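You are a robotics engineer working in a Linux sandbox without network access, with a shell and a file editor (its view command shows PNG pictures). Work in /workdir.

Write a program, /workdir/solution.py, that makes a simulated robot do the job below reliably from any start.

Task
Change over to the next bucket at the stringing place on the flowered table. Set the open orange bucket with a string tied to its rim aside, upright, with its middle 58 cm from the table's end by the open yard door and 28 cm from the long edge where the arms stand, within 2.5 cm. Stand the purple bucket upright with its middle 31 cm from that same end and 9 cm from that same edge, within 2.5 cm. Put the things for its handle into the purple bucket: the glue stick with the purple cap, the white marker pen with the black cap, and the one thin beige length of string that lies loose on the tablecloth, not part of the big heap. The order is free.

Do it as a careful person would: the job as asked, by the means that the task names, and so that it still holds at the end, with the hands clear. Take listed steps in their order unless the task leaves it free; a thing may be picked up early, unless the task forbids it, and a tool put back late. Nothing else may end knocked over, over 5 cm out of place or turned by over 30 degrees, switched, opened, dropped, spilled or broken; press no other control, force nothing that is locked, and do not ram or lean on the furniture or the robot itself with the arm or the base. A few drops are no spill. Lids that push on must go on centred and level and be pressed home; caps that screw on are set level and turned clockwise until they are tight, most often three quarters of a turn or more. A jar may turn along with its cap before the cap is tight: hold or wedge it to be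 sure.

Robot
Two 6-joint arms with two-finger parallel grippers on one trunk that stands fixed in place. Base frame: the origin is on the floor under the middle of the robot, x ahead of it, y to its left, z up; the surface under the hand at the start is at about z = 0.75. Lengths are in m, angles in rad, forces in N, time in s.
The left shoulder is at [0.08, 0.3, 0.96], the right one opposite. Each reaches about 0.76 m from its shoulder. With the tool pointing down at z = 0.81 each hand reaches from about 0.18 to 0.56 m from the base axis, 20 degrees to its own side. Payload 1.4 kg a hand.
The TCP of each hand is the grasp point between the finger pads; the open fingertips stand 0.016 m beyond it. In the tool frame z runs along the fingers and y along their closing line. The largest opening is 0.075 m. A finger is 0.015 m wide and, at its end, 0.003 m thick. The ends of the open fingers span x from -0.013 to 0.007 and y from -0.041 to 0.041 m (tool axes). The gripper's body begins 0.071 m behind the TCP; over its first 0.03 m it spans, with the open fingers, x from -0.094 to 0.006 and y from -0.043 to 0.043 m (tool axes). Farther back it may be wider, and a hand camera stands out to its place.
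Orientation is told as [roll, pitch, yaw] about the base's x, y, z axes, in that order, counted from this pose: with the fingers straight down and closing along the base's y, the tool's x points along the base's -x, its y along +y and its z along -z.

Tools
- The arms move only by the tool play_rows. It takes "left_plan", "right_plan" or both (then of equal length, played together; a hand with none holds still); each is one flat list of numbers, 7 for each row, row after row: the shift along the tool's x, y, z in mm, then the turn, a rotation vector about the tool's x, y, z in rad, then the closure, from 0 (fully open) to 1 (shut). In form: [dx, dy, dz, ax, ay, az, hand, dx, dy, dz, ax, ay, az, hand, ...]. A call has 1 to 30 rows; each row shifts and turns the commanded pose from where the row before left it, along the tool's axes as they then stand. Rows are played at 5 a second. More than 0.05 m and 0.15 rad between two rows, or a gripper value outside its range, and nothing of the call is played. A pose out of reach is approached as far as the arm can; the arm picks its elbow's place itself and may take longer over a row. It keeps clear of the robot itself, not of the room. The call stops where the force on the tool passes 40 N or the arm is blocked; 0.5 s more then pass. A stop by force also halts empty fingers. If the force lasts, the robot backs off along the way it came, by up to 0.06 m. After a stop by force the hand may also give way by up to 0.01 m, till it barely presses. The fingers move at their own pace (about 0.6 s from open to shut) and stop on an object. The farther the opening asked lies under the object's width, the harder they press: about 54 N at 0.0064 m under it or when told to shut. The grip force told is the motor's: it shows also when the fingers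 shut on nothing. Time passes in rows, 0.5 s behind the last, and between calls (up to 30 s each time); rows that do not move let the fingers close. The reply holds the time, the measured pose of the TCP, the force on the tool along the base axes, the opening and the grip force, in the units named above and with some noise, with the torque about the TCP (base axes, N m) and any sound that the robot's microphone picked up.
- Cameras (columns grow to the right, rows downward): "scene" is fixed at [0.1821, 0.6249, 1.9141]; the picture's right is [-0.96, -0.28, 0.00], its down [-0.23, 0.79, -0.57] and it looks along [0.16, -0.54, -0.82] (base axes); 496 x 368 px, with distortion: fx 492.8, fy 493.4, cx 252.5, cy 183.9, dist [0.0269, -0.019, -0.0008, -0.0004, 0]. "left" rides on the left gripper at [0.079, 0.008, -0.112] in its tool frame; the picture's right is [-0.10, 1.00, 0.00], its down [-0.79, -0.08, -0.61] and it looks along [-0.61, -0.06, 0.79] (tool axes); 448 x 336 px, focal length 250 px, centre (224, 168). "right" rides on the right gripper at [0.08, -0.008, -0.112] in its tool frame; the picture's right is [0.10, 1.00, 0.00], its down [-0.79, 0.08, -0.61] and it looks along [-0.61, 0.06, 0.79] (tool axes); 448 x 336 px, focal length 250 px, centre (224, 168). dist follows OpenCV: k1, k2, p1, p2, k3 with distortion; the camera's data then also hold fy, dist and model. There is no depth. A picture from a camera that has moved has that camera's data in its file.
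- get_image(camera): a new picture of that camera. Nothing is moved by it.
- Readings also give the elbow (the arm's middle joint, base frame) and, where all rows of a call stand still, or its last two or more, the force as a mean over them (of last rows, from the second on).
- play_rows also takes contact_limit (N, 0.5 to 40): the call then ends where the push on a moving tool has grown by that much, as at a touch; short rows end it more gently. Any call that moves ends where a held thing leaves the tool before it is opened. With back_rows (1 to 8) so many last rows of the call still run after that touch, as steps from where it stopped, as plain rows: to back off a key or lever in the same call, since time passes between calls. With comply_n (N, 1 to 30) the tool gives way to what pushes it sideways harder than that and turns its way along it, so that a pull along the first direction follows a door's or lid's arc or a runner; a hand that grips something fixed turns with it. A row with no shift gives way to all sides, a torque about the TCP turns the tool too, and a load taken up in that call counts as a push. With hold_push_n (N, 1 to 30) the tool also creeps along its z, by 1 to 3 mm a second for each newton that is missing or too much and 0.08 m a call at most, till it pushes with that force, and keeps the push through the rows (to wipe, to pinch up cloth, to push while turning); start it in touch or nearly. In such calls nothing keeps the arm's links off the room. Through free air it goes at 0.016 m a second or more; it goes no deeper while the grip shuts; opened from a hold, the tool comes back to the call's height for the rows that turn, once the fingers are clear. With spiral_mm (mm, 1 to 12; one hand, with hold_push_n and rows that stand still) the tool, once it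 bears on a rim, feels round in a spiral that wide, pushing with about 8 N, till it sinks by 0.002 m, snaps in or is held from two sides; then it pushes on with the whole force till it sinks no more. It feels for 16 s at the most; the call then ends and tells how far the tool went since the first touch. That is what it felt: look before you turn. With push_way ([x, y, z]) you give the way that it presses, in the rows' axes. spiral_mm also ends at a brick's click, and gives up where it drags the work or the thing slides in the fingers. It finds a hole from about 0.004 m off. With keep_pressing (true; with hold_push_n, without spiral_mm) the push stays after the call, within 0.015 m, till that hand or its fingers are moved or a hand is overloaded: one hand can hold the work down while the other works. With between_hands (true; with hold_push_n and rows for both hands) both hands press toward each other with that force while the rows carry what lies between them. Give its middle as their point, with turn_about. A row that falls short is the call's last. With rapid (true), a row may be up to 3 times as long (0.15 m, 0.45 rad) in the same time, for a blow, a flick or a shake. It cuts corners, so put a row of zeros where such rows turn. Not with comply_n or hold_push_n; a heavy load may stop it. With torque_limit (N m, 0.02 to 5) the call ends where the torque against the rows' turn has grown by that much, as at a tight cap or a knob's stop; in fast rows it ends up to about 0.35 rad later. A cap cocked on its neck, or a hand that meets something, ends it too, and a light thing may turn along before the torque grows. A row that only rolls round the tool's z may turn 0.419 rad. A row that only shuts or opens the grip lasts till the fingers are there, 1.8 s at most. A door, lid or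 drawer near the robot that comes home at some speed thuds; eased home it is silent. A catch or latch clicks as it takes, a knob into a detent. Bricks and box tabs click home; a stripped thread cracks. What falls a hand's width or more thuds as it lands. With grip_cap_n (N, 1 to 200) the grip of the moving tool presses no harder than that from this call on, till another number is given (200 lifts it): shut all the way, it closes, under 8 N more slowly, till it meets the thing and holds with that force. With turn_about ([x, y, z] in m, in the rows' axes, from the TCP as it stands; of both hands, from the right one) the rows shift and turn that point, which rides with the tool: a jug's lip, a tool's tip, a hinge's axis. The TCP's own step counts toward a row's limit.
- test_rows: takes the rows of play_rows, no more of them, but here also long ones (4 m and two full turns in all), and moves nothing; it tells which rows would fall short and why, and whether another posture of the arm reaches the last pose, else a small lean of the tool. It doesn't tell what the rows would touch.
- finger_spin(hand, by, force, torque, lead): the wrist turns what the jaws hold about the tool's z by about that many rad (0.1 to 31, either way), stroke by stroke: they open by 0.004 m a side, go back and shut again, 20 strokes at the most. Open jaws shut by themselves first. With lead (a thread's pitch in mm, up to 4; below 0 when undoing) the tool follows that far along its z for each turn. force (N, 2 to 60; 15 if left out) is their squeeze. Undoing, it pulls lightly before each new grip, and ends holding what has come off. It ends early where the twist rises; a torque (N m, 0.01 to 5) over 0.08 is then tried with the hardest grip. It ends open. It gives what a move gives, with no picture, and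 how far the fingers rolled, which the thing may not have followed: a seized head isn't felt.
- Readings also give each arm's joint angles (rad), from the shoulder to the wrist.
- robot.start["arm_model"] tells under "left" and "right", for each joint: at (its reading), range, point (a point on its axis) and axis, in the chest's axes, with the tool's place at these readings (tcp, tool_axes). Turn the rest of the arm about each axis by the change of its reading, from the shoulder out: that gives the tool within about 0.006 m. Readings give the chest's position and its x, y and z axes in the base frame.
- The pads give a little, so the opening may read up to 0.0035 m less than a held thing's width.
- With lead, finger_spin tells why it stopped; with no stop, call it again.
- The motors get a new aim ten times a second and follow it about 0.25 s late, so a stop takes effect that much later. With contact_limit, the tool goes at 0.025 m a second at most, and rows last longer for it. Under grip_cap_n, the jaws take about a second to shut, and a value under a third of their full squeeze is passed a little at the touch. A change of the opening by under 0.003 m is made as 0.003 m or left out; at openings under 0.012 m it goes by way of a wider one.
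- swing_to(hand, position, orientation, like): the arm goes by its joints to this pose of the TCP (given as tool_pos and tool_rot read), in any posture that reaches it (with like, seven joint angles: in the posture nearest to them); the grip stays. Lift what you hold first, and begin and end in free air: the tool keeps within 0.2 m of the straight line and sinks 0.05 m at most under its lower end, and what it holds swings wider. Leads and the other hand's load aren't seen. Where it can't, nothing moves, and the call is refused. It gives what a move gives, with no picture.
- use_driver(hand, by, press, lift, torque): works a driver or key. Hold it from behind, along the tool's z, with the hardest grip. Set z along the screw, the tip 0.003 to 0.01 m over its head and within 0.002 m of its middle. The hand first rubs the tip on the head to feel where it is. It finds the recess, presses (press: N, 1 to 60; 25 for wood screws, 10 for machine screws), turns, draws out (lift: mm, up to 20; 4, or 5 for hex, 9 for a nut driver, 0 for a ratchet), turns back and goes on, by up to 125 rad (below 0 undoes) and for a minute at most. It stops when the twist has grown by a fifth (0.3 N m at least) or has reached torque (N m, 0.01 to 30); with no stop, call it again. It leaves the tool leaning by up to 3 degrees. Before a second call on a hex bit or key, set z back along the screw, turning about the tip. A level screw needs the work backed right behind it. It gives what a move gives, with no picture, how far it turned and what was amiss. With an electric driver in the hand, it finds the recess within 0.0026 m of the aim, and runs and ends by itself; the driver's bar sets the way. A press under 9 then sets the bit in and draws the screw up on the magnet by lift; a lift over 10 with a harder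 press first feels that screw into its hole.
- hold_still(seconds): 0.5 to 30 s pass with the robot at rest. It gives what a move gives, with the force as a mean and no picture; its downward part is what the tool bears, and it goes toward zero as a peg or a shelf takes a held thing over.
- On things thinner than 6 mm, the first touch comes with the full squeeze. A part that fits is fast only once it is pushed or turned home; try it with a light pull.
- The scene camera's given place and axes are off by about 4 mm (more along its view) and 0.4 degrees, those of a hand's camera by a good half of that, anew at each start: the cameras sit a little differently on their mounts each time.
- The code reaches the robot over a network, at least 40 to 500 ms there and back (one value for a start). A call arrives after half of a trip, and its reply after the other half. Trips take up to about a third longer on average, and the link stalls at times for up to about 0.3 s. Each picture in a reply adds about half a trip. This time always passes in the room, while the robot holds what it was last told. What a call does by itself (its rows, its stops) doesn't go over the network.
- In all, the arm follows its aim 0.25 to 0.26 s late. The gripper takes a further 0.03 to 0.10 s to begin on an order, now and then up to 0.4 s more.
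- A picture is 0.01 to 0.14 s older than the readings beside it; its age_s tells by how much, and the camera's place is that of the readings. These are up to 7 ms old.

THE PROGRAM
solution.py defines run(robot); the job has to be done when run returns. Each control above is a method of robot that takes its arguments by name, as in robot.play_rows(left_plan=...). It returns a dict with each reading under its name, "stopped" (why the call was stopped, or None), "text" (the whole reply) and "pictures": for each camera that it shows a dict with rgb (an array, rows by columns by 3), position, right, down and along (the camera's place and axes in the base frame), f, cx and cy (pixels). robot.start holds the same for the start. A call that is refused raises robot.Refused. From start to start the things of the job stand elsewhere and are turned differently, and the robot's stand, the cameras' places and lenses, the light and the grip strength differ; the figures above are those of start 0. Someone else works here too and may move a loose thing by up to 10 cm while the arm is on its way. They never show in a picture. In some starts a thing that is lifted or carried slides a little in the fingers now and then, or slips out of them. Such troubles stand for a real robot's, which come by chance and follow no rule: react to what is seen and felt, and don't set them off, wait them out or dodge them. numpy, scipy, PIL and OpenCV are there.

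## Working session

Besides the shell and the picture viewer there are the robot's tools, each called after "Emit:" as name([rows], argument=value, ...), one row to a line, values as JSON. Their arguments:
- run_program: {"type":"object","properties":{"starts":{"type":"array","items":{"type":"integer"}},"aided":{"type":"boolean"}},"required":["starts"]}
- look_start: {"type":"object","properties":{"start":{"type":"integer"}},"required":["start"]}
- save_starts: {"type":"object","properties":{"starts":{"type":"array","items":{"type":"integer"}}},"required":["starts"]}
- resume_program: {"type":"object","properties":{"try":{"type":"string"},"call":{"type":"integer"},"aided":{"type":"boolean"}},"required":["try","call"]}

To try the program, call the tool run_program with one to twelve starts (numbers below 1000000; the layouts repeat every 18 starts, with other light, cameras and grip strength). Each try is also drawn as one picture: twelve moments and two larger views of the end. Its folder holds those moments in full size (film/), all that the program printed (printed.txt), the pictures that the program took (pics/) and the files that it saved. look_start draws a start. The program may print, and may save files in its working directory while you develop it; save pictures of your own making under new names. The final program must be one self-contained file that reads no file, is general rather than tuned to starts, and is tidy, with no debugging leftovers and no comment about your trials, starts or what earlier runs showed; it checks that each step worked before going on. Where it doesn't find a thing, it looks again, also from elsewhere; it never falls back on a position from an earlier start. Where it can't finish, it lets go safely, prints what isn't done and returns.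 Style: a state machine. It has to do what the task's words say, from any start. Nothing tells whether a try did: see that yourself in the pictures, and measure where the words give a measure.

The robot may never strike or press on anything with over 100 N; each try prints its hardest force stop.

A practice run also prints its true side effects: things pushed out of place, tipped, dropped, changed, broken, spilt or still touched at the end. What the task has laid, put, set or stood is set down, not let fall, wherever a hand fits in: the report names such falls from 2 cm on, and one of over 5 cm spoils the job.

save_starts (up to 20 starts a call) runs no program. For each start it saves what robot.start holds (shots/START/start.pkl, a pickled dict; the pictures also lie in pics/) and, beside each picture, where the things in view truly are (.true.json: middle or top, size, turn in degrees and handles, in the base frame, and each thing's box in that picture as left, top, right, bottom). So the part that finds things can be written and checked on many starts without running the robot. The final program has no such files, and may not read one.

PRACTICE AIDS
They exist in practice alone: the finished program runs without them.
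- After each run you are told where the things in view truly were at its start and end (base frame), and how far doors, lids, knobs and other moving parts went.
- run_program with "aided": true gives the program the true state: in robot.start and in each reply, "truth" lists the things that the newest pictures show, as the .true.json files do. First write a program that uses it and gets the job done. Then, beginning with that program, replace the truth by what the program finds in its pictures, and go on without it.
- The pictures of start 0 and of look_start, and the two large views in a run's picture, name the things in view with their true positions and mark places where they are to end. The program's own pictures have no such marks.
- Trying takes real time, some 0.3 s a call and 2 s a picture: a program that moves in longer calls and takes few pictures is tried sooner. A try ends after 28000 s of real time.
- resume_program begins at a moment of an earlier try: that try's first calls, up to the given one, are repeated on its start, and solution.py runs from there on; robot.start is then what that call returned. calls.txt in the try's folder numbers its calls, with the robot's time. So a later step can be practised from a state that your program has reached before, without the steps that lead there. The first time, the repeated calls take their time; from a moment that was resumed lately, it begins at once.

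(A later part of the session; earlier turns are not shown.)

```bash
cd /workdir && ls && wc -l dev/*.py && cat dev/p1_base.py
```

```text
dev
dev_v1
pics
runs
shots
solution.py
start0
tmp
   42 dev/base0.py
   16 dev/exp1.py
   42 dev/exp2.py
   68 dev/hooks.py
  302 dev/p1_base.py
  297 dev/p2_pictures.py
  472 dev/p3_things.py
  401 dev/p4_arm.py
  440 dev/p5_job.py
 2080 total
"""Changes over to the next bucket at the stringing place.

The orange bucket is set aside, the purple one is stood at the stringing place, and the loose
string, the glue stick and the marker pen are put into it.

Everything is measured in the scene camera's frame. Each picture of a hand camera is matched
against the tablecloth's pattern, which tells how far that hand truly is from its readings.
Poses are 4 x 4 matrices, spheres are rows of x, y, z and radius, units are m, rad and N.
"""
from collections import Counter, namedtuple
from enum import Enum, auto

import cv2
import numpy as np
from scipy import ndimage, sparse
from scipy.optimize import least_squares
from scipy.sparse.csgraph import dijkstra
from scipy.spatial.distance import cdist
from scipy.spatial.transform import Rotation

# The job. A place is (from the long edge by the arms, from the end by the yard door).
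ORANGE_PLACE = (0.28, 0.58)
PURPLE_PLACE = (0.09, 0.31)
PLACE_TOLERANCE = 0.025

# Sizes of the things.
TABLE_Z = 0.75
BUCKET_FOOT, BUCKET_RIM, BUCKET_HEIGHT = 0.062, 0.0855, 0.15
RIM_Z = TABLE_Z + BUCKET_HEIGHT
FLOOR_Z = TABLE_Z + 0.006
STACK_HEIGHT = 0.19
STRING_LENGTH = 0.21

# The robot.
FULL_GAP = 0.075
TIP_LENGTH = 0.016
PAD_OFFSET = 0.009
SHOULDER_OFFSET, UPPER_ARM, FOREARM, WRIST = 0.02, 0.264, 0.252, 0.074
ELBOW_OFFSET = 0.24
TCP_FROM_WRIST = np.array([0.044, 0.0, 0.166])
JOINT_LOW = np.array([-1.6, -0.7, 0.62, -1.48, -1.3, -1.98])
JOINT_HIGH = np.array([1.6, 1.9, 2.9, 1.48, 1.3, 1.98])
PLATFORM = np.array([[-0.2, -0.43, 0.81], [0.162, 0.43, 0.87]])

UP = np.array([0.0, 0.0, 1.0])
FINGERS_DOWN = np.diag([-1.0, 1.0, -1.0])
NO_SPHERES = np.zeros((0, 4))


class Setback(Exception):
    """A step did not work out; the job steps back and goes on from what it then sees."""


# ---------------------------------------------------------------------------------- geometry

def norm(vectors):
    return np.linalg.norm(vectors, axis=-1)


def unit(vectors):
    return vectors / np.maximum(norm(vectors), 1e-9)[..., None]


def heading(angle):
    """Level unit vector at this angle from the x axis."""
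    angle = np.asarray(angle, float)
    return np.stack([np.cos(angle), np.sin(angle), np.zeros_like(angle)], -1)


def bearing(vectors):
    return np.arctan2(vectors[..., 1], vectors[..., 0])


def at_height(points, z):
    points = np.asarray(points, float)
    return np.stack(np.broadcast_arrays(points[..., 0], points[..., 1], z), -1)


def apart(one, other):
    """Distance as seen from above."""
    return norm(np.asarray(one)[..., :2] - np.asarray(other)[..., :2])


def turn(vector):
    return Rotation.from_rotvec(vector).as_matrix()


def turn_vector(matrix):
    return Rotation.from_matrix(matrix).as_rotvec()


def attitude(yaw, pitch=0.0, roll=0.0):
    """Tool axes; with a positive pitch the fingers point away from the camera's side."""
    angles = np.stack(np.broadcast_arrays(roll, -np.asarray(pitch), yaw), -1)
    return Rotation.from_euler('xyz', angles).as_matrix() @ FINGERS_DOWN


def make_pose(position, axes):
    position, axes = np.asarray(position), np.asarray(axes)
    pose = np.zeros(np.broadcast_shapes(position.shape[:-1], axes.shape[:-2]) + (4, 4))
    pose[..., :3, :3], pose[..., :3, 3], pose[..., 3, 3] = axes, position, 1.0
    return pose


def place_of(pose):
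    return pose[..., :3, 3]


def axes_of(pose):
    return pose[..., :3, :3]


def shifted(pose, by):
    return make_pose(place_of(pose) + by, axes_of(pose))


def nudged(pose, by):
    """The pose shifted by by[:3] and turned about its own origin by by[3:]."""
    return make_pose(place_of(pose) + by[:3], turn(by[3:]) @ axes_of(pose))


def difference(pose, target):
    """The nudge that takes the pose to the target."""
    return np.r_[place_of(target) - place_of(pose), turn_vector(axes_of(target) @ axes_of(pose).T)]


def carried(pose, rows):
    """Points or spheres given in the frame of each pose, in the base frame."""
    points = rows[..., :3] @ np.swapaxes(axes_of(pose), -1, -2) + place_of(pose)[..., None, :]
    rest = np.broadcast_to(rows[..., 3:], points.shape[:-1] + (rows.shape[-1] - 3,))
    return np.concatenate([points, rest], -1)


def spheres_at(points, radius):
    points = np.asarray(points, float)
    radii = np.broadcast_to(radius, points.shape[:-1])
    return np.concatenate([points, radii[..., None]], -1)


def lowest(spheres):
    return (spheres[..., 2] - spheres[..., 3]).min(-1)


def combinations(*ranges):
    """One flat array for each range, together running through all combinations."""
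    return [grid.ravel() for grid in np.meshgrid(*ranges, indexing='ij')]


def degrees(first, last, step):
    return np.radians(np.arange(first, last + step / 2, step))


def ramp(values, low, high):
    """0 at low, 1 at high, straight in between."""
    return np.clip((values - low) / (high - low), 0.0, 1.0)


def steps_along(poses, length, angle=0.12):
    """Poses at most this far apart that lead from the first of the given ones through the rest."""
    steps = []
    for start, end in zip(poses, poses[1:]):
        change = difference(start, end)
        count = int(max(norm(change[:3]) / length, norm(change[3:]) / angle)) + 1
        steps += [nudged(start, change * (i + 1) / count) for i in range(count)]
    return np.array(steps)


# ------------------------------------------------------------------------------------ shapes

class Cone:
    """A round, tapering thing that stands on the table: a bucket, or a stack of upturned ones."""

    def __init__(self, centre, foot, top, height, hollow=False):
        self.centre = centre
        self.foot, self.top, self.height, self.hollow = foot, top, height, hollow

    def radius_at(self, z):
        return self.foot + (self.top - self.foot) * ramp(z, TABLE_Z, TABLE_Z + self.height)

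    def distance(self, points):
        radius, rise = apart(points, self.centre), points[..., 2] - TABLE_Z
        flare = self.top - self.foot
        share = ((radius - self.foot) * flare + rise * self.height) / (flare**2 + self.height**2)
        share = np.clip(share, 0.0, 1.0)
        side = np.hypot(radius - self.foot - share * flare, rise - share * self.height)
        if self.hollow:
            return side
        ends = np.maximum(rise - self.height, -rise)
        return np.where(radius < self.radius_at(points[..., 2]), np.maximum(ends, -side), side)

    def spheres(self):
        heights = TABLE_Z + np.linspace(0.02, self.height, 4)
        return spheres_at(at_height(self.centre, heights), self.radius_at(heights))

    def moved_to(self, centre):
        return Cone(centre, self.foot, self.top, self.height, self.hollow)

    def wall_share(self, picture, colour):
        """How much of the outer wall that the picture should show has this colour."""
        angle, z = combinations(degrees(0, 355, 5), TABLE_Z + np.linspace(0.05, 0.135, 6))
        points = at_height(self.centre + self.radius_at(z)[:, None] * heading(angle), z)
        normals = heading(angle) - (self.top - self.foot) / self.height * UP
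        facing = (unit(picture.eye - points) * normals).sum(-1) > 0.12
        return picture.sample(colour * picture.valid, points[facing]).sum() / max(facing.sum(), 40)


class Lump:
    """A thing of any shape, as a set of spheres."""

    def __init__(self, spheres):
        self.balls = spheres

    def distance(self, points):
        least = np.full(points.shape[:-1], np.inf)
        spheres = self.spheres()
        if len(spheres):
            low, high = spheres[:, :3].min(0), spheres[:, :3].max(0)
            least = norm(points - np.clip(points, low, high)) - spheres[:, 3].max()
            near = least < 0.08
            least[near] = (cdist(points[near], spheres[:, :3]) - spheres[:, 3]).min(-1)
        return least

    def spheres(self):
        return self.balls


def clearances(spheres, obstacles):
    """Distance of each sphere from the obstacles and the robot's platform."""
    points = spheres[..., :3]
    least = norm(points - np.clip(points, *PLATFORM))
    for obstacle in obstacles:
        least = np.minimum(least, obstacle.distance(points))
    return least - spheres[..., 3]


def clearance(spheres, obstacles):
    return clearances(spheres, obstacles).min(-1)


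def hand_spheres(gap):
    """The fingers, the gripper's body and the camera, in the tool frame."""
    half = gap / 2
    finger = [(-0.001, 0.002, 0.013, 0.003), (-0.002, 0.003, 0.0, 0.005),
              (-0.016, 0.002, 0.0, 0.004), (-0.002, 0.006, -0.018, 0.007),
              (-0.03, 0.004, -0.016, 0.005), (-0.005, 0.011, -0.037, 0.01),
              (-0.042, 0.006, -0.033, 0.007), (-0.056, 0.008, -0.048, 0.007)]
    rows = [(x, side * (half + y), z, r) for side in (-1, 1) for x, y, z, r in finger]
    for x in np.linspace(-0.08, -0.006, 5):
        rows += [(x, y * (half + 0.027), -0.06, 0.008) for y in (-1, -0.33, 0.33, 1)]
    for x in np.linspace(-0.086, -0.002, 5):
        rows += [(x, y, -0.078, 0.008) for y in (-0.035, 0.035)]
    rows += [(-0.044, 0.0, z, 0.032) for z in (-0.11, -0.14, -0.17)]
    rows += [(x, 0.0, -0.119 - 0.07 * x, 0.008) for x in np.linspace(0.0, 0.075, 6)]
    rows += [(0.091, y, -0.125, 0.018) for y in (-0.008, 0.008)]
    return np.array(rows)


# -------------------------------------------------------------------------------- kinematics

def inverse_kinematics(base, poses):
    """Heading, shoulder, elbow, wrist pitch, lean and roll for each pose, whatever their limits."""
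    axes = axes_of(poses)
    x, y, z = axes[..., 0], axes[..., 1], axes[..., 2]
    wrist = place_of(poses) - axes @ TCP_FROM_WRIST - base
    course = bearing(wrist)
    outward, across = heading(course), heading(course + np.pi / 2)
    lean = np.arcsin(np.clip((z * across).sum(-1), -1.0, 1.0))
    pitch = np.arctan2((z * outward).sum(-1), -z[..., 2])
    front = outward * np.cos(pitch)[..., None] + UP * np.sin(pitch)[..., None]
    roll = np.arctan2((front * y).sum(-1), -(front * x).sum(-1))
    out = (wrist * outward).sum(-1) - SHOULDER_OFFSET - WRIST * np.sin(pitch)
    up = wrist[..., 2] + WRIST * np.cos(pitch)
    cosine = (out**2 + up**2 - UPPER_ARM**2 - FOREARM**2) / (2 * UPPER_ARM * FOREARM)
    bend = np.arccos(np.clip(cosine, -1.0, 1.0))
    shoulder = np.arctan2(out, up) - np.arctan2(FOREARM * np.sin(bend),
                                                UPPER_ARM + FOREARM * np.cos(bend))
    elbow = bend + ELBOW_OFFSET
    return np.stack([course, shoulder, elbow, np.pi - pitch - shoulder - elbow, lean, roll], -1)


def forward_kinematics(base, joints):
    """The tool's pose for each set of joints, and spheres round the forearm and the wrist."""
    course, shoulder, elbow, wrist, lean, roll = np.moveaxis(joints, -1, 0)[..., None]
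    outward, across = heading(course[..., 0]), heading(course[..., 0] + np.pi / 2)

    def link(angle):
        return np.sin(angle) * outward + np.cos(angle) * UP

    elbow_at = base + SHOULDER_OFFSET * outward + UPPER_ARM * link(shoulder)
    hinge_at = elbow_at + FOREARM * link(shoulder + elbow - ELBOW_OFFSET)
    hanging, front = link(shoulder + elbow + wrist), link(shoulder + elbow + wrist - np.pi / 2)
    wrist_at = hinge_at + WRIST * hanging
    sideways = np.cos(lean) * across - np.sin(lean) * hanging
    axes = np.stack([np.sin(roll) * sideways - np.cos(roll) * front,
                     np.cos(roll) * sideways + np.sin(roll) * front,
                     np.cos(lean) * hanging + np.sin(lean) * across], -1)
    links = np.stack([(elbow_at + hinge_at) / 2, hinge_at, wrist_at + 0.025 * front,
                      wrist_at + 0.055 * front], -2)
    return (make_pose(wrist_at + axes @ TCP_FROM_WRIST, axes),
            spheres_at(links, np.array([0.04, 0.045, 0.037, 0.037])))
```

```bash
cd /workdir && cat dev/p4_arm.py
```

```text
# ------------------------------------------------------------------------------------- robot

class Link:
    """The calls to the robot, and its newest readings."""

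    def __init__(self, robot):
        self.robot = robot
        self.readings = robot.start
        self.casts = {}

    def play(self, **arguments):
        """Plays rows; tells why they were stopped, or None."""
        try:
            self.readings = self.robot.play_rows(**arguments)
        except self.robot.Refused as refusal:
            raise Setback(f'a move was refused: {refusal}') from refusal
        return self.readings['stopped']

    def picture(self, camera, reply=None):
        reply = reply or self.robot.get_image(camera=camera)
        picture = Picture(reply['pictures'][camera], self.casts.get(camera, (0.0, 0.0, 4.9)))
        self.casts[camera] = picture.cast
        return picture


class Calibration:
    """How an arm's true pose differs from the read one: six joint offsets and a shift."""

    FIRST_DOUBT = np.array([0.007, 0.012, 0.025, 0.045, 0.045, 0.045, 0.02, 0.02, 0.02])
    DRIFT = np.repeat((0.002, 0.0007), (6, 3))
    UNEXPLAINED = np.repeat((0.001, 0.004), 3)

    def __init__(self, base):
        self.base = base
        self.offsets = np.zeros(9)
        self.doubt = np.diag(self.FIRST_DOUBT**2)
        self.done = False

    def true(self, read, change=0.0):
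        offsets = self.offsets + change
        joints = inverse_kinematics(self.base, read) + offsets[:6]
        return forward_kinematics(self.base + offsets[6:], joints)[0]

    def joints(self, true):
        return inverse_kinematics(self.base + self.offsets[6:], true) - self.offsets[:6]

    def read(self, true):
        return forward_kinematics(self.base, self.joints(true))[0]

    def update(self, read, locate):
        """The true pose; a Kalman step learns from it if locate(guess, doubt) finds it."""
        guess = self.true(read)
        slopes = np.column_stack([difference(guess, self.true(read, change)) / 1e-4
                                  for change in 1e-4 * np.eye(9)])
        self.doubt += np.diag(self.DRIFT**2)
        before = slopes @ self.doubt @ slopes.T + np.diag(self.UNEXPLAINED**2)
        found = locate(guess, before)
        if found is None:
            return guess
        nudge, after = found
        gain = self.doubt @ slopes.T @ np.linalg.inv(before)
        self.offsets += gain @ nudge
        self.doubt -= gain @ (before - after) @ gain.T
        self.done = True
        return nudged(guess, nudge)


class Arm:
    """One arm. Its methods take and give true poses; aim is the commanded pose, as it is read."""

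    def __init__(self, link, side):
        self.link, self.side = link, side
        start = link.robot.start
        column, shoulder = start['arm_model'][side]['point'][:2]
        self.base = np.add(start['chest position'], (column[0], column[1], shoulder[2]))
        self.aim = self.read_pose
        self.closure = 0.0
        self.load = NO_SPHERES
        self.calibration = Calibration(self.base)
        picture = link.picture(side, start)
        self.mount = Mount(np.linalg.inv(self.aim) @ picture.camera)
        self.mount.learn(picture, self.gap)
        course = np.sign(column[1]) * np.radians(50)
        self.rest = make_pose(at_height(self.base + 0.27 * heading(course), TABLE_Z + 0.25),
                              attitude(course, 0.25))

    @property
    def read_pose(self):
        readings = self.link.readings
        axes = Rotation.from_euler('xyz', readings[f'{self.side}_tool_rot']).as_matrix()
        return make_pose(readings[f'{self.side}_tool_pos'], axes @ FINGERS_DOWN)

    @property
    def pose(self):
        return self.calibration.true(self.read_pose)

    @property
    def gap(self):
        return self.link.readings[f'{self.side}_finger_gap']

    def look(self, cloth):
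        """A picture of the hand's camera, with the pose that the cloth's pattern tells."""
        picture = self.link.picture(self.side)
        read = picture.camera @ np.linalg.inv(self.mount.given)
        if self.gap > 0.95 * FULL_GAP:
            self.mount.learn(picture, self.gap)
        self.mount.mask_hand(picture, self.gap)
        mount = self.mount.pose
        picture.camera = self.calibration.update(
            read, lambda guess, doubt: cloth.locate(picture, guess, doubt, mount)) @ mount
        return picture

    def slack(self, poses):
        """For each pose, how far the tightest joint is from its limit; negative if out of reach."""
        joints = self.calibration.joints(poses)
        return np.minimum(joints - JOINT_LOW, JOINT_HIGH - joints).min(-1)

    def spheres(self, poses, gap, load=NO_SPHERES):
        """The space that the forearm, the hand and its load take at each pose."""
        links = forward_kinematics(self.base, inverse_kinematics(self.base, poses))[1]
        return np.concatenate([carried(poses, np.r_[hand_spheres(gap), load]), links], -2)

    def effort(self, poses, gap, obstacles, load=NO_SPHERES, ample=0.03):
        """What each pose costs for want of clearance or reach; infinite where it can't be taken."""
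        slack = self.slack(poses)
        reached = slack > 0.0
        room = clearance(self.spheres(poses[reached], gap, load), obstacles)
        costs = np.where(reached, ramp(slack, 0.25, 0.0)**2, np.inf)
        costs[reached] += np.where(room > 0.1 * ample, 4 * ramp(room, ample, 0.0)**2, np.inf)
        return costs

    def detour(self, poses):
        """A small cost for how far the poses are from the present one."""
        here = self.pose
        return norm(place_of(poses) - place_of(here)) + 0.1 * norm(
            axes_of(poses)[..., 0] - axes_of(here)[:, 0])

    def raised(self, pose, z):
        """The pose at least this high, with the fingers tipped outward as far as that needs."""
        position = at_height(place_of(pose), max(z, place_of(pose)[2]))
        across = heading(bearing(position - self.base) + np.pi / 2)
        poses = make_pose(position, turn(-np.outer(degrees(0, 60, 4), across)) @ axes_of(pose))
        return poses[(self.slack(poses) > 0.0).argmax()]

    def play(self, aims):
        """Commands these poses in turn; tells why the arm stopped early, or None."""
        aims = steps_along([self.aim, *aims], 0.045, 0.14)
        for first in range(0, len(aims), 30):
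            poses = np.array([self.aim, *aims[first:first + 30]])
            steps = np.linalg.inv(poses[:-1]) @ poses[1:]
            rows = np.column_stack([1000 * place_of(steps), turn_vector(axes_of(steps)),
                                    np.full(len(steps), self.closure)])
            stopped = self.link.play(**{f'{self.side}_plan': rows.ravel().tolist()})
            self.aim = poses[-1]
            if stopped:
                self.aim = self.read_pose
                return stopped
        return None

    def follow(self, poses, pace=0.02):
        """Goes through these poses in straight lines."""
        stopped = self.play(steps_along([self.aim, *self.calibration.read(np.array(poses))], pace))
        if stopped:
            raise Setback(f'the {self.side} arm was stopped: {stopped}')

    def shift(self, by, pace=0.015):
        """Shifts the commanded pose; tells why the arm stopped early, or None."""
        return self.play(steps_along([self.aim, shifted(self.aim, by)], pace))

    def settle(self, pose, tolerance=0.002):
        """Makes up for what the soft joints fall short of the pose."""
        for _ in range(3):
            miss = difference(self.pose, pose)
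            if norm(miss[:3]) < tolerance and norm(miss[3:]) < 0.02:
                return
            if norm(miss[:3]) > 0.035 or self.play([nudged(self.aim, miss)]):
                raise Setback(f'the {self.side} arm does not get to its pose')

    def feel_down(self, z, beyond):
        """Lowers the tool till it bears on something, at about this height; tells how far above.

        Friction blurs the force readings, so a touch is also told by the tool not following.
        """
        height, stalls, pushes = place_of(self.pose)[2] - z, 0, []
        while height > -beyond and stalls < (1 if height < 0.005 else 2):
            step = np.clip(height - 0.008, 0.004, 0.012)
            stopped = self.shift(-step * UP, 0.007)
            before, height = height, place_of(self.pose)[2] - z
            stalls = stalls + 1 if before - height < 0.35 * step else 0
            pushes.append(self.link.readings[f'{self.side}_force'][2])
            if stopped or pushes[-1] > np.median(pushes[:3]) + 5.0:
                break
        return height

    def set_gap(self, gap):
        closure = float(np.clip(1.0 - gap / FULL_GAP, 0.0, 1.0))
        if closure != self.closure:
            self.closure = closure
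            self.play([self.aim] * 3)

    def joint_line(self, poses, pace):
        """Steps of a way on which the joints turn evenly, with a pause at each of the poses."""
        corners = inverse_kinematics(self.base, np.array(poses))
        steps = [corners[:1]]
        for start, end in zip(corners, corners[1:]):
            way = forward_kinematics(self.base, np.linspace(start, end, 11))[0]
            length = max(norm(np.diff(place_of(way), axis=0)).max(),
                         0.02 * norm(np.diff(axes_of(way), axis=0)).max() / 0.075)
            if length > 1e-4:
                steps.append(np.linspace(start, end, int(10 * length / pace) + 2))
        return forward_kinematics(self.base, np.concatenate(steps))[0]

    def travel(self, pose, obstacles, pace=0.035):
        """Goes to the pose by the lowest way that keeps clear of the obstacles."""
        def shortfall(corners):
            spheres = self.spheres(self.joint_line(corners, 0.012), self.gap, self.load)
            room = np.minimum(clearances(spheres, obstacles),
                              spheres[..., 2] - spheres[..., 3] - TABLE_Z)
            gain = 0.002 * np.arange(len(room))[:, None]
            needed = np.minimum(0.025, np.minimum(room[0] + gain, room[-1] + gain[::-1]))
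            return (np.maximum(needed - room - 0.003, 0.0).max(-1)**2).sum() + 1e-7 * len(room)

        start = self.pose
        ways = [[start, pose]] + [[start, self.raised(start, z), self.raised(pose, z), pose]
                                  for z in TABLE_Z + np.arange(0.12, 0.38, 0.035)]
        way = min(ways, key=shortfall)
        self.follow(self.joint_line(way, pace)[1:], 0.045)


# ---------------------------------------------------------------------------------- planning

Plan = namedtuple('Plan', 'cost arm poses')
NO_PLAN = Plan(np.inf, None, None)


def cheapest(arms, poses, cost_for):
    """The arm and the entry of poses with the least cost."""
    best = NO_PLAN
    for arm in arms:
        costs = cost_for(arm)
        if costs.size and costs.min() < best.cost:
            best = Plan(costs.min(), arm, poses[costs.argmin()])
    return best


def column_above(poses, heights):
    """For each pose, itself raised by each of the heights."""
    return shifted(poses[..., None, :, :], np.outer(heights, UP))


def plan_view(arms, room, target, earlier):
    """A pose whose camera shows the target ahead of the fingertips, apart from earlier ones."""
    yaw, pitch, distance = combinations(degrees(0, 345, 15), degrees(-15, 45, 10),
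                                        (0.25, 0.29, 0.33, 0.38, 0.45))
    axes = attitude(yaw, pitch)
    sight = axes @ (-np.sin(0.33), 0.0, np.cos(0.33))
    eyes = target - distance[:, None] * sight
    poses = make_pose(eyes - axes @ place_of(arms[0].mount.given), axes)
    beam = spheres_at(np.linspace(target + 0.1 * (eyes - target), eyes, 10, axis=1), 0.0)
    costs = (6 * ramp(clearance(beam, room.cones()), 0.05, 0.0)**2 + 4 * np.abs(distance - 0.29)
             + 3 * (1 + sight[:, 2]))
    for eye in earlier:
        costs += 3 * ramp(norm(eyes - eye), 0.15, 0.0)
    return cheapest(arms, poses, lambda arm: costs + arm.detour(poses) + arm.effort(
        poses, FULL_GAP, room.obstacles(), arm.load, ample=0.06))


def slimmed(load):
    """A held thing may come nearer to the bucket's wall than the hand."""
    return load - (0.0, 0.0, 0.0, 0.004)


def release_costs(arms, room, stick, grip):
    """How well each arm could put the stick, held so, into the purple bucket at its place."""
    bucket, load = room.purple.moved_to(np.array([1.0, 0.0, TABLE_Z])), stick.load(grip)
    poses, costs = stick.releases(load, bucket.centre, [0.0])
    spare = clearance(carried(poses, np.r_[hand_spheres(0.03), slimmed(load)]), [bucket])
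    inside = apart(carried(poses, load), bucket.centre).max(-1) < BUCKET_RIM
    costs += 4 * ramp(spare, 0.015, 0.0)**2 + 20 * ((spare < 0.002) | ~inside)
    order = costs.argsort()
    best_of_each_pitch = order[np.unique(poses[order, 0, 2].round(3), return_index=True)[1]]
    place = room.table.point(PURPLE_PLACE)
    obstacles = room.stacks + room.contents(place, room.glue, room.marker)
    places = make_pose(place, turn(np.outer(degrees(0, 345, 15), UP)))
    column = column_above(places[:, None] @ shifted(poses[best_of_each_pitch], -bucket.centre),
                          (0.0, 0.07))
    efforts = [arm.effort(column, 0.03, obstacles, slimmed(load), 0.015).max(-1) for arm in arms]
    return np.minimum((costs[best_of_each_pitch] + efforts).min((1, 2)), 30.0)


def plan_grip(arms, room, item, obstacles, inertia=0.5):
    """The best grip from above; for a lying stick, with an eye to how it can then be let go."""
    poses, costs = item.grips()
    for failed in item.failed_grips:
        costs = costs + 2 * ((apart(place_of(poses), place_of(failed)) < 0.015)
                             & (norm(axes_of(poses) - axes_of(failed)).max(-1) < 0.15))
    costs = np.tile(costs, (len(arms), 1))
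    if isinstance(item, Stick) and not item.upright:
        company = room.glue in room.stowed or room.marker in room.stowed
        if company not in item.release_costs:
            item.release_costs[company] = [release_costs(arms, room, item, pose) for pose in poses]
        costs += np.transpose(item.release_costs[company])
    column = column_above(poses, (0.0, 0.04, 0.08) if item.upright else (0.0, 0.04, 0.08, 0.12))
    return cheapest(arms, poses, lambda arm: costs[arms.index(arm)] + inertia * arm.detour(poses)
                    + arm.effort(column, item.gap, obstacles).max(-1))


def plan_release(arm, item, room):
    """The poses from above the purple bucket down to where the held item is let go."""
    bucket, solid = room.purple, isinstance(item, Stick)
    course = bearing(bucket.centre - arm.base)
    poses, costs = item.releases(arm.load, bucket.centre, course + degrees(-105, 105, 15))
    load, gap = (slimmed(arm.load), arm.gap + 0.014) if solid else (NO_SPHERES, 0.015)
    if solid:
        held = carried(poses, load)
        costs[apart(held, bucket.centre).max(-1) > BUCKET_RIM] = np.inf
        for string in room.contents(bucket.centre, room.string) if item.upright else ():
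            costs += ramp(string.distance(held[:, 0, :3]), 0.018, 0.008)
    obstacles = room.obstacles() + room.contents(bucket.centre, room.glue, room.marker)
    for height, weight in ((0.0, 1.0), (0.035, 0.3), (0.07, 0.3)):
        open_ = np.isfinite(costs)
        costs[open_] += weight * arm.effort(shifted(poses[open_], height * UP), gap, obstacles, load,
                                            ample=0.015)
    best = (costs + 2 * arm.detour(poses)).argmin()
    release = poses[best]
    held = carried(release, arm.load)
    middle = held[:, :3].mean(0) if solid else place_of(release)
    above = shifted(release, at_height(bucket.centre - middle, 0.0))
    above = arm.raised(above, place_of(release)[2] + RIM_Z + 0.03 - lowest(held))
    return Plan(costs[best], arm, np.array([above, shifted(release, 0.07 * UP), release]))


def plan_put_back(arm, room, item, pickup):
    """The pose at which the item was picked up, shifted as far as needed to a free spot."""
    shifts = np.column_stack(combinations(*[np.linspace(-0.2, 0.2, 21)] * 2, [0.0]))
    poses = shifted(pickup, shifts)
    effort = arm.effort(column_above(poses, (0.0, 0.06)), item.gap, room.obstacles(item), arm.load)
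    costs = (10 * norm(shifts) + np.minimum(effort.max(-1), 50.0)
             + 100 * ramp(room.table.inset(place_of(poses)), 0.05, 0.0))
    return poses[costs.argmin()]


def plan_way(room, bucket, keep_free):
    """Centres along a clear way for the bucket to its place, or to the free spot nearest to it."""
    grid = Grid(room.table.corner[:2] - (0.05, 0.95), room.table.corner[:2] + (0.55, 0.05), 0.01)
    points, goal = grid.all_points(), room.table.point(bucket.place)
    spheres = np.concatenate([thing.spheres()
                              for thing in room.obstacles(bucket, *room.items) + room.loose_items()])
    body = Cone(np.zeros(3), BUCKET_FOOT, BUCKET_RIM, BUCKET_HEIGHT)

    def room_from(spheres, centres, lift=0.0):
        offsets = spheres[:, :3] - at_height(centres, lift)[..., None, :]
        return (body.distance(offsets) - spheres[:, 3]).min(-1, initial=np.inf)

    lifted, standing = room_from(spheres, points, 0.03), room_from(spheres, points)
    inset, start = room.table.inset(points), grid.cell(bucket.centre)
    costs = 1 + 8 * ramp(lifted, 0.035, 0.0)**2 + 2 * ramp(standing, 0.005, -0.02)
    costs += 8 * ramp(inset, 0.08, 0.05)
    costs[(lifted < min(0.002, lifted[start])) | (inset < min(0.05, inset[start]))] = np.inf
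    graph, cells = grid_graph(costs)
    lengths, previous = dijkstra(graph, False, norm(cells - start).argmin(), return_predecessors=True)
    spots = grid.points(cells)
    free = ((standing[tuple(cells.T)] > 0.018) & (room_from(keep_free, spots) > 0.022)
            & (room.table.inset(spots) > 0.08) & np.isfinite(lengths))
    last = apart(spots, goal).argmin()
    if not (apart(spots[last], goal) < 0.01 and np.isfinite(lengths[last])
            and room_from(spheres, goal) > 0.004 and room_from(keep_free, goal) > 0.022):
        if not free.any():
            return None
        last = np.where(free, apart(spots, goal) + 0.001 * lengths, np.inf).argmin()
        goal = spots[last]
    way = resampled(np.r_[[bucket.centre], spots[traced(previous, last)[1:-1]], [goal]], 0.015)
    way[1:-1] = (way[:-2] + way[1:-1] + way[2:]) / 3
    return way


def plan_carry(arms, room, bucket, way):
    """Poses that hold the standing bucket at each centre of the way, or as far as an arm gets."""
    offset, twist, side, pitch = combinations(degrees(-105, 105, 15), degrees(-40, 40, 40), (-1, 1),
                                              degrees(-40, 40, 20))
    costs = 0.6 * np.abs(offset) + 0.6 * np.abs(twist) + 2 * np.abs(pitch)
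    obstacles = room.obstacles(bucket) + [bucket.moved_to(bucket.centre)]
    for count in (len(way), (2 * len(way)) // 3, len(way) // 3):
        plans = [NO_PLAN]
        for arm in arms if count > 1 else ():
            inward = (bearing(way[:count] - arm.base) + offset[:, None]
                      + np.outer(twist, np.linspace(0.0, 1.0, count)))
            poses = np.stack([bucket.grips(way[i], inward[:, i], side, pitch) for i in range(count)], 1)
            ends = column_above(poses[:, (0, -1)], (0.0, 0.06))
            effort = np.max([
                arm.effort(ends[:, 0], bucket.gap, obstacles, ample=0.02).max(-1),
                arm.effort(ends[:, 1], bucket.gap, obstacles[:-1], ample=0.02).max(-1),
                arm.effort(shifted(poses[:, ::3], bucket.LIFT * UP), 0.0, obstacles[:-1]).max(-1)], 0)
            total = costs + effort + arm.detour(poses[:, 0])
            plans.append(Plan(total.min(), arm, poses[total.argmin()]))
        best = min(plans, key=lambda plan: plan.cost)
        if best.arm:
            return best
    return NO_PLAN
```

```bash
cd /workdir && cat dev/p5_job.py
```

```text
# ----------------------------------------------------------------------------- state machine

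class State(Enum):
    SURVEY = auto()
    CHOOSE = auto()
    REACH_BUCKET = auto()
    GRIP_BUCKET = auto()
    CARRY_BUCKET = auto()
    SET_BUCKET_DOWN = auto()
    FIND_ITEM = auto()
    REACH_ITEM = auto()
    GRIP_ITEM = auto()
    CARRY_ITEM = auto()
    STOW_ITEM = auto()
    CHECK_ITEM = auto()
    RECOVER = auto()
    INSPECT = auto()
    FINISH = auto()
    DONE = auto()


class Job:
    """Each state is the method of its name; it checks its own work and returns the next state."""

    MAX_ATTEMPTS = 8
    MAX_STEPS = 260
    WELL_PLACED = 0.011
    HOVER = 0.06

    # Side, x, y and yaw in degrees of the first looks along the table; the later ones are spares.
    SURVEY_VIEWS = (('right', 0.38, -0.33, 65), ('right', 0.39, -0.13, -70),
                    ('left', 0.43, 0.22, 25), ('left', 0.37, 0.21, 85),
                    ('left', 0.4, 0.2, -75), ('right', 0.42, -0.1, 30),
                    ('left', 0.44, 0.3, 60), ('left', 0.34, 0.15, 60), ('left', 0.4, 0.42, 90))

    def __init__(self, robot):
        self.link = Link(robot)
        self.arms = [Arm(self.link, side) for side in ('left', 'right')]
        self.room = Room()
        self.arm = None
        self.thing = None
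        self.plan = NO_PLAN
        self.holding = False
        self.attempts = Counter()
        self.set_down = {}
        self.pickup = self.lost = None
        self.released = NO_SPHERES
        self.last_place = {}
        self.may_carry_on = False

    def run(self):
        state, steps = State.SURVEY, 0
        while state is not State.DONE:
            steps += 1
            if steps > self.MAX_STEPS and state is State.CHOOSE:
                state = State.FINISH
            try:
                state = getattr(self, state.name.lower())()
            except Setback as setback:
                print(f'{state.name}: {setback}')
                failed_again = state is State.RECOVER or steps > self.MAX_STEPS
                state = State.FINISH if failed_again else State.RECOVER

    # Moving about and looking.

    def use(self, arm):
        """Lets one arm work, with the other one out of its way."""
        if self.arm not in (None, arm):
            self.arm.travel(self.arm.rest, self.room.obstacles())
        self.arm = arm

    def look(self):
        picture = self.arm.look(self.room.cloth)
        return picture, self.room.find_buckets(picture)

    def views_of(self, target, count):
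        """Pictures of the target from different sides, each with the buckets that it shows."""
        eyes = []
        for _ in range(count):
            plan = plan_view([self.arm] if self.holding else self.arms, self.room, target, eyes)
            if not plan.arm:
                return
            self.use(plan.arm)
            self.arm.travel(plan.poses, self.room.obstacles())
            if not self.holding:
                self.arm.set_gap(FULL_GAP)
            picture, buckets = self.look()
            eyes.append(picture.eye)
            yield picture, buckets

    def overview(self):
        self.use(None)
        picture = self.link.picture('scene')
        return picture, self.room.find_buckets(picture)

    def search(self, near):
        """Pictures of where a thing was, then of the whole table, nearest parts first."""
        if near is not None:
            yield from self.views_of(near, 2)
        yield self.overview()
        spots = [self.room.table.point(place)
                 for place in zip(*combinations((0.07, 0.22, 0.38), np.arange(0.1, 0.95, 0.16)))]
        origin = self.room.table.point(PURPLE_PLACE) if near is None else near
        for spot in sorted(spots, key=lambda spot: apart(spot, origin)):
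            yield from self.views_of(spot, 1)

    def find_bucket(self, bucket):
        near = None if bucket.centre is None else at_height(bucket.centre, RIM_Z - 0.05)
        if not any(bucket in buckets for _, buckets in self.search(near)):
            self.attempts[bucket] = self.MAX_ATTEMPTS
            raise Setback(f'the {bucket.name} is not seen standing on the table')

    def begin(self, thing):
        self.thing = thing
        self.attempts[thing] += 1
        return State.REACH_BUCKET if isinstance(thing, Bucket) else State.FIND_ITEM

    def may_try(self, thing):
        return self.attempts[thing] < self.MAX_ATTEMPTS

    # What to do next.

    def survey(self):
        room = self.room
        for arm in self.arms:
            lifted = arm.raised(arm.pose, place_of(arm.rest)[2])
            arm.follow([lifted], 0.03)
            arm.travel(arm.rest, [])
        room.study(self.link.picture('scene'))
        pictures = []
        for number, (side, x, y, yaw) in enumerate(self.SURVEY_VIEWS):
            if number >= 4 and room.table.corner is not None and all(
                    bucket.centre is not None for bucket in room.buckets):
                break
            self.use(next(arm for arm in self.arms if arm.side == side))
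            view = make_pose((x, y, TABLE_Z + 0.245), attitude(np.radians(yaw)))
            self.arm.travel(self.arm.raised(view, 0.0), room.obstacles())
            picture = self.arm.look(room.cloth)
            if self.arm.calibration.done:
                room.study(picture)
                pictures.append(picture)
        if room.table.corner is None:
            return State.FINISH
        room.heap.fit(room.table)
        for bucket in room.buckets:
            if bucket.centre is None:
                self.find_bucket(bucket)
        for item in room.items:
            any(item.find(picture, room) for picture in pictures)
        return State.CHOOSE

    def choose(self):
        """First both buckets are moved, then the items fetched, then the buckets set exactly."""
        room = self.room
        if room.table.corner is None or any(bucket.centre is None for bucket in room.buckets):
            return State.FINISH
        astray = [bucket for bucket in room.buckets
                  if room.miss(bucket) > self.WELL_PLACED and self.may_try(bucket)]
        for bucket in astray:
            if bucket not in self.set_down or apart(bucket.centre, self.set_down[bucket]) > 0.03:
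                return self.begin(bucket)
        for item in room.items:
            if item not in room.stowed and self.may_try(item):
                return self.begin(item)
        if astray:
            return self.begin(min(astray, key=self.attempts.get))
        return State.INSPECT

    def grip_among(self, item, *things):
        """The best grip at the item if only these of the things that can be moved were there."""
        room = self.room
        obstacles = room.obstacles(*room.items, *room.buckets) + list(things)
        return plan_grip(self.arms, room, item, obstacles)

    def space_to_leave(self, bucket):
        """Spheres round what the bucket would hinder: grips at items, the purple bucket's way."""
        room, spheres = self.room, [NO_SPHERES]
        at_place = bucket.moved_to(room.table.point(bucket.place))
        for item in filter(self.may_try, room.loose_items()):
            free = self.grip_among(item)
            if self.grip_among(item, bucket, at_place).cost > free.cost + 1.2:
                poses = column_above(free.poses, (0.0, 0.04, 0.08))
                spheres.append(free.arm.spheres(poses, item.gap).reshape(-1, 4))
        if bucket is room.orange and room.purple not in self.set_down:
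            way = np.linspace(room.purple.centre, room.table.point(PURPLE_PLACE), 8)
            spheres.append(spheres_at(at_height(way, RIM_Z), BUCKET_RIM - 0.015))
        return np.concatenate(spheres)

    # Moving a bucket.

    def reach_bucket(self):
        room, bucket = self.room, self.thing
        keep_free = self.space_to_leave(bucket)
        for looks in range(5):
            way = plan_way(room, bucket, keep_free)
            self.plan = NO_PLAN if way is None else plan_carry(self.arms, room, bucket, way)
            if not self.plan.arm or apart(way[0], way[-1]) < 0.005:
                self.set_down[bucket] = bucket.centre
                raise Setback(f'there is no clear way for the {bucket.name}')
            hover = shifted(self.plan.poses[0], self.HOVER * UP)
            if looks and self.is_at(hover):
                return State.GRIP_BUCKET
            self.use(self.plan.arm)
            self.arm.travel(hover, room.obstacles())
            self.arm.set_gap(bucket.gap)
            if bucket not in self.look()[1]:
                self.find_bucket(bucket)
        raise Setback(f'the {bucket.name} is not where it was seen')

    def is_at(self, pose):
        miss = difference(self.plan.arm.pose, pose)
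        return self.arm is self.plan.arm and norm(miss[:3]) < 0.03 and norm(miss[3:]) < 0.3

    def grip_bucket(self):
        arm, grip = self.arm, self.plan.poses[0]
        arm.follow([shifted(grip, 0.045 * UP)])
        arm.settle(shifted(grip, 0.042 * UP), 0.004)
        if arm.feel_down(place_of(grip)[2], 0.003) > 0.012:
            raise Setback(f'the fingers met something above the {self.thing.name}')
        arm.settle(grip, 0.003)
        self.close_on_thing(grip)
        return State.CARRY_BUCKET

    def close_on_thing(self, grip):
        self.arm.set_gap(0.0)
        self.holding, self.pickup, self.may_carry_on = True, grip, False
        self.check_hold()

    def has_hold(self):
        """The opening tells whether a bucket or a stick is between the fingers."""
        return self.holding and self.arm.gap >= self.thing.least_gap

    def check_hold(self):
        if not self.has_hold():
            raise Setback(f'the {self.thing.name} is not between the fingers')

    def carry_bucket(self):
        arm, bucket = self.arm, self.thing
        poses = shifted(self.plan.poses, bucket.LIFT * UP)
        grip_to_centre = carried(np.linalg.inv(arm.pose), bucket.centre[None])
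        try:
            arm.follow(poses[:1], 0.012)
            arm.settle(poses[0], 0.008)
            self.check_hold()
            arm.follow(poses[1:], 0.02)
            self.check_hold()
        finally:
            bucket.centre = at_height(carried(arm.pose, grip_to_centre)[0], TABLE_Z)
        return State.SET_BUCKET_DOWN

    def set_bucket_down(self):
        arm, bucket, end = self.arm, self.thing, self.plan.poses[-1]
        arm.follow([shifted(end, 0.018 * UP)], 0.01)
        arm.settle(shifted(end, 0.018 * UP), 0.003)
        arm.feel_down(place_of(end)[2], 0.008)
        self.let_go(bucket.gap)
        arm.follow([shifted(end, self.HOVER * UP)], 0.015)
        if bucket not in self.look()[1]:
            self.find_bucket(bucket)
        self.set_down[bucket] = bucket.centre
        return State.CHOOSE

    def let_go(self, gap):
        self.arm.set_gap(gap)
        self.holding, self.arm.load = False, NO_SPHERES

    # Fetching an item.

    def find_item(self):
        room, item = self.room, self.thing
        near = self.last_place.get(item) if item.centre is None else item.centre
        item.centre = None
        for picture, buckets in self.search(near):
            if item.find(picture, room):
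                if norm(item.centre - picture.eye) < 0.42 or any(
                        item.find(closer, room) for closer, _ in self.views_of(item.centre, 1)):
                    return State.REACH_ITEM
                item.centre = None
            if not picture.is_overview and room.purple in buckets and (
                    room.find_in_bucket(item, picture)):
                return State.CHOOSE
        self.attempts[item] += self.MAX_ATTEMPTS // 2
        raise Setback(f'the {item.name} is not seen on the table')

    def hindrance(self, item):
        """A bucket or another item that had better be taken out of the way of the item's grip."""
        free = self.grip_among(item)
        for other in filter(self.may_try, (*self.room.buckets, *self.room.loose_items())):
            if other not in (item, self.room.string) and self.attempts[item, other] < 2:
                if self.grip_among(item, other).cost > free.cost + 2.0:
                    self.attempts[item, other] += 1
                    return other
        return None

    def reach_item(self):
        room, item = self.room, self.thing
        for looks in range(4):
            self.plan = plan_grip(self.arms, room, item, room.obstacles(item), 4.0 if looks else 0.5)
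            hover = self.plan.arm and shifted(self.plan.poses, self.HOVER * UP)
            if looks and self.plan.arm and self.is_at(hover):
                return State.GRIP_ITEM
            other = self.hindrance(item)
            if other is not None:
                return self.begin(other)
            if not self.plan.arm:
                raise Setback(f'there is no room to grip the {item.name}')
            self.use(self.plan.arm)
            self.arm.travel(shifted(hover, 0.0 if item.upright else 0.04 * UP), room.obstacles())
            self.arm.set_gap(item.gap)
            picture, _ = self.look()
            if not (item.find(picture, room, partly=True) or item.find(picture, room)):
                raise Setback(f'the {item.name} is not where it was seen')
            if not item.upright:
                self.arm.follow([hover])
        raise Setback(f'the {item.name} does not stay in its place')

    def grip_item(self):
        arm, item, grip = self.arm, self.thing, self.plan.poses
        near = shifted(grip, (0.04 if item.upright else 0.025) * UP)
        arm.follow([near], 0.015)
        arm.settle(near)
        if arm.feel_down(place_of(grip)[2], 0.002 if item.upright else 0.018) > 0.012:
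            raise Setback(f'the fingers met something above the {item.name}')
        if item.upright:
            arm.settle(grip)
        self.close_on_thing(grip)
        arm.load = item.load(make_pose(at_height(place_of(arm.pose), place_of(grip)[2]),
                                       axes_of(arm.pose)))
        arm.follow([shifted(grip, (0.13 if item is self.room.string else 0.045) * UP)], 0.012)
        self.check_hold()
        if item is self.room.string and item.stayed_behind(self.look()[0], self.room, place_of(grip)):
            raise Setback(f'the {item.name} still lies on the table')
        item.centre, self.may_carry_on = None, True
        return State.CARRY_ITEM

    def carry_item(self):
        arm, item, room = self.arm, self.thing, self.room
        confirmed = False
        for _ in range(4):
            self.plan = plan_release(arm, item, room)
            if self.plan.cost > 8 + 3 * len(item.failed_grips):
                self.may_carry_on = False
                raise Setback(f'the {item.name} can not be set into the bucket as it is held')
            arm.travel(self.plan.poses[0], room.obstacles(), 0.025)
            self.check_hold()
            if confirmed:
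                return State.STOW_ITEM
            expected = room.purple.centre
            if not (room.purple in self.look()[1]
                    or room.purple in room.find_buckets(self.link.picture('scene'))
                    or any(room.purple in seen for _, seen in self.views_of(expected, 2))):
                self.may_carry_on, self.lost = False, room.purple
                raise Setback('the purple bucket is not where it was seen')
            confirmed = apart(room.purple.centre, expected) < 0.02
        raise Setback('the purple bucket does not stay in its place')

    def stow_item(self):
        arm, item = self.arm, self.thing
        above, inside, release = self.plan.poses
        arm.settle(above, 0.005)
        arm.follow([inside], 0.012)
        arm.settle(inside, 0.003)
        arm.follow([shifted(release, 0.025 * UP)], 0.01)
        arm.settle(shifted(release, 0.025 * UP), 0.003)
        if arm.feel_down(place_of(release)[2], 0.007) > 0.02:
            raise Setback(f'the {item.name} met something above the floor of the bucket')
        self.check_hold()
        self.released = carried(arm.pose, arm.load) if isinstance(item, Stick) else NO_SPHERES
        self.let_go(arm.gap + 0.014)
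        arm.follow([inside, shifted(inside, 0.05 * UP)], 0.012)
        return State.CHECK_ITEM

    def check_item(self):
        room, item = self.room, self.thing
        for picture, buckets in self.views_of(at_height(room.purple.centre, FLOOR_Z), 3):
            if room.purple in buckets and room.find_in_bucket(item, picture, self.released):
                return State.CHOOSE
        raise Setback(f'the {item.name} is not seen in the bucket')

    # After a setback, and at the end.

    def put_down(self):
        """Sets down what the hand still holds: a bucket where it is, an item near where it was."""
        arm, thing = self.arm, self.thing
        if self.has_hold():
            if not isinstance(thing, Bucket):
                spot = plan_put_back(arm, self.room, thing, self.pickup)
                arm.travel(shifted(spot, self.HOVER * UP), self.room.obstacles(thing), 0.025)
            arm.feel_down(place_of(self.pickup)[2], 0.006)
        self.let_go(max(arm.gap + 0.014, 0.03))

    def recover(self):
        arm, thing = self.arm, self.thing
        if arm is None:
            return State.CHOOSE
        if self.has_hold() and self.may_carry_on:
            self.may_carry_on = False
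            return State.CARRY_ITEM
        if self.holding and not isinstance(thing, Bucket):
            thing.failed_grips.append(self.pickup)
        self.put_down()
        self.last_place[thing] = at_height(place_of(arm.pose), TABLE_Z)
        arm.follow([arm.raised(arm.pose, min(place_of(arm.pose)[2] + 0.08, RIM_Z + 0.06))], 0.015)
        self.overview()
        lost, self.lost = self.lost or thing, None
        if isinstance(lost, Bucket) and self.may_try(lost):
            self.find_bucket(lost)
        return State.CHOOSE

    def inspect(self):
        """A last look at both buckets, with the hands clear."""
        room = self.room
        _, seen = self.overview()
        for bucket in room.buckets:
            if bucket not in seen and self.may_try(bucket):
                self.find_bucket(bucket)
        if any(room.miss(bucket) > 1.5 * self.WELL_PLACED and self.may_try(bucket)
               for bucket in room.buckets):
            return State.CHOOSE
        return State.FINISH

    def finish(self):
        room = self.room
        try:
            if self.holding:
                self.put_down()
            self.use(None)
        except Setback as setback:
            print(f'The arm stays where it is: {setback}')
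        undone = [f'the {item.name} is not in the purple bucket'
                  for item in room.items if item not in room.stowed]
        undone += [f'the {bucket.name} is not at its place' for bucket in room.buckets
                   if room.table.corner is None or bucket.centre is None
                   or room.miss(bucket) > PLACE_TOLERANCE]
        print('Not done: ' + '; '.join(undone) + '.' if undone else 'The job is done.')
        return State.DONE


def run(robot):
    Job(robot).run()
```

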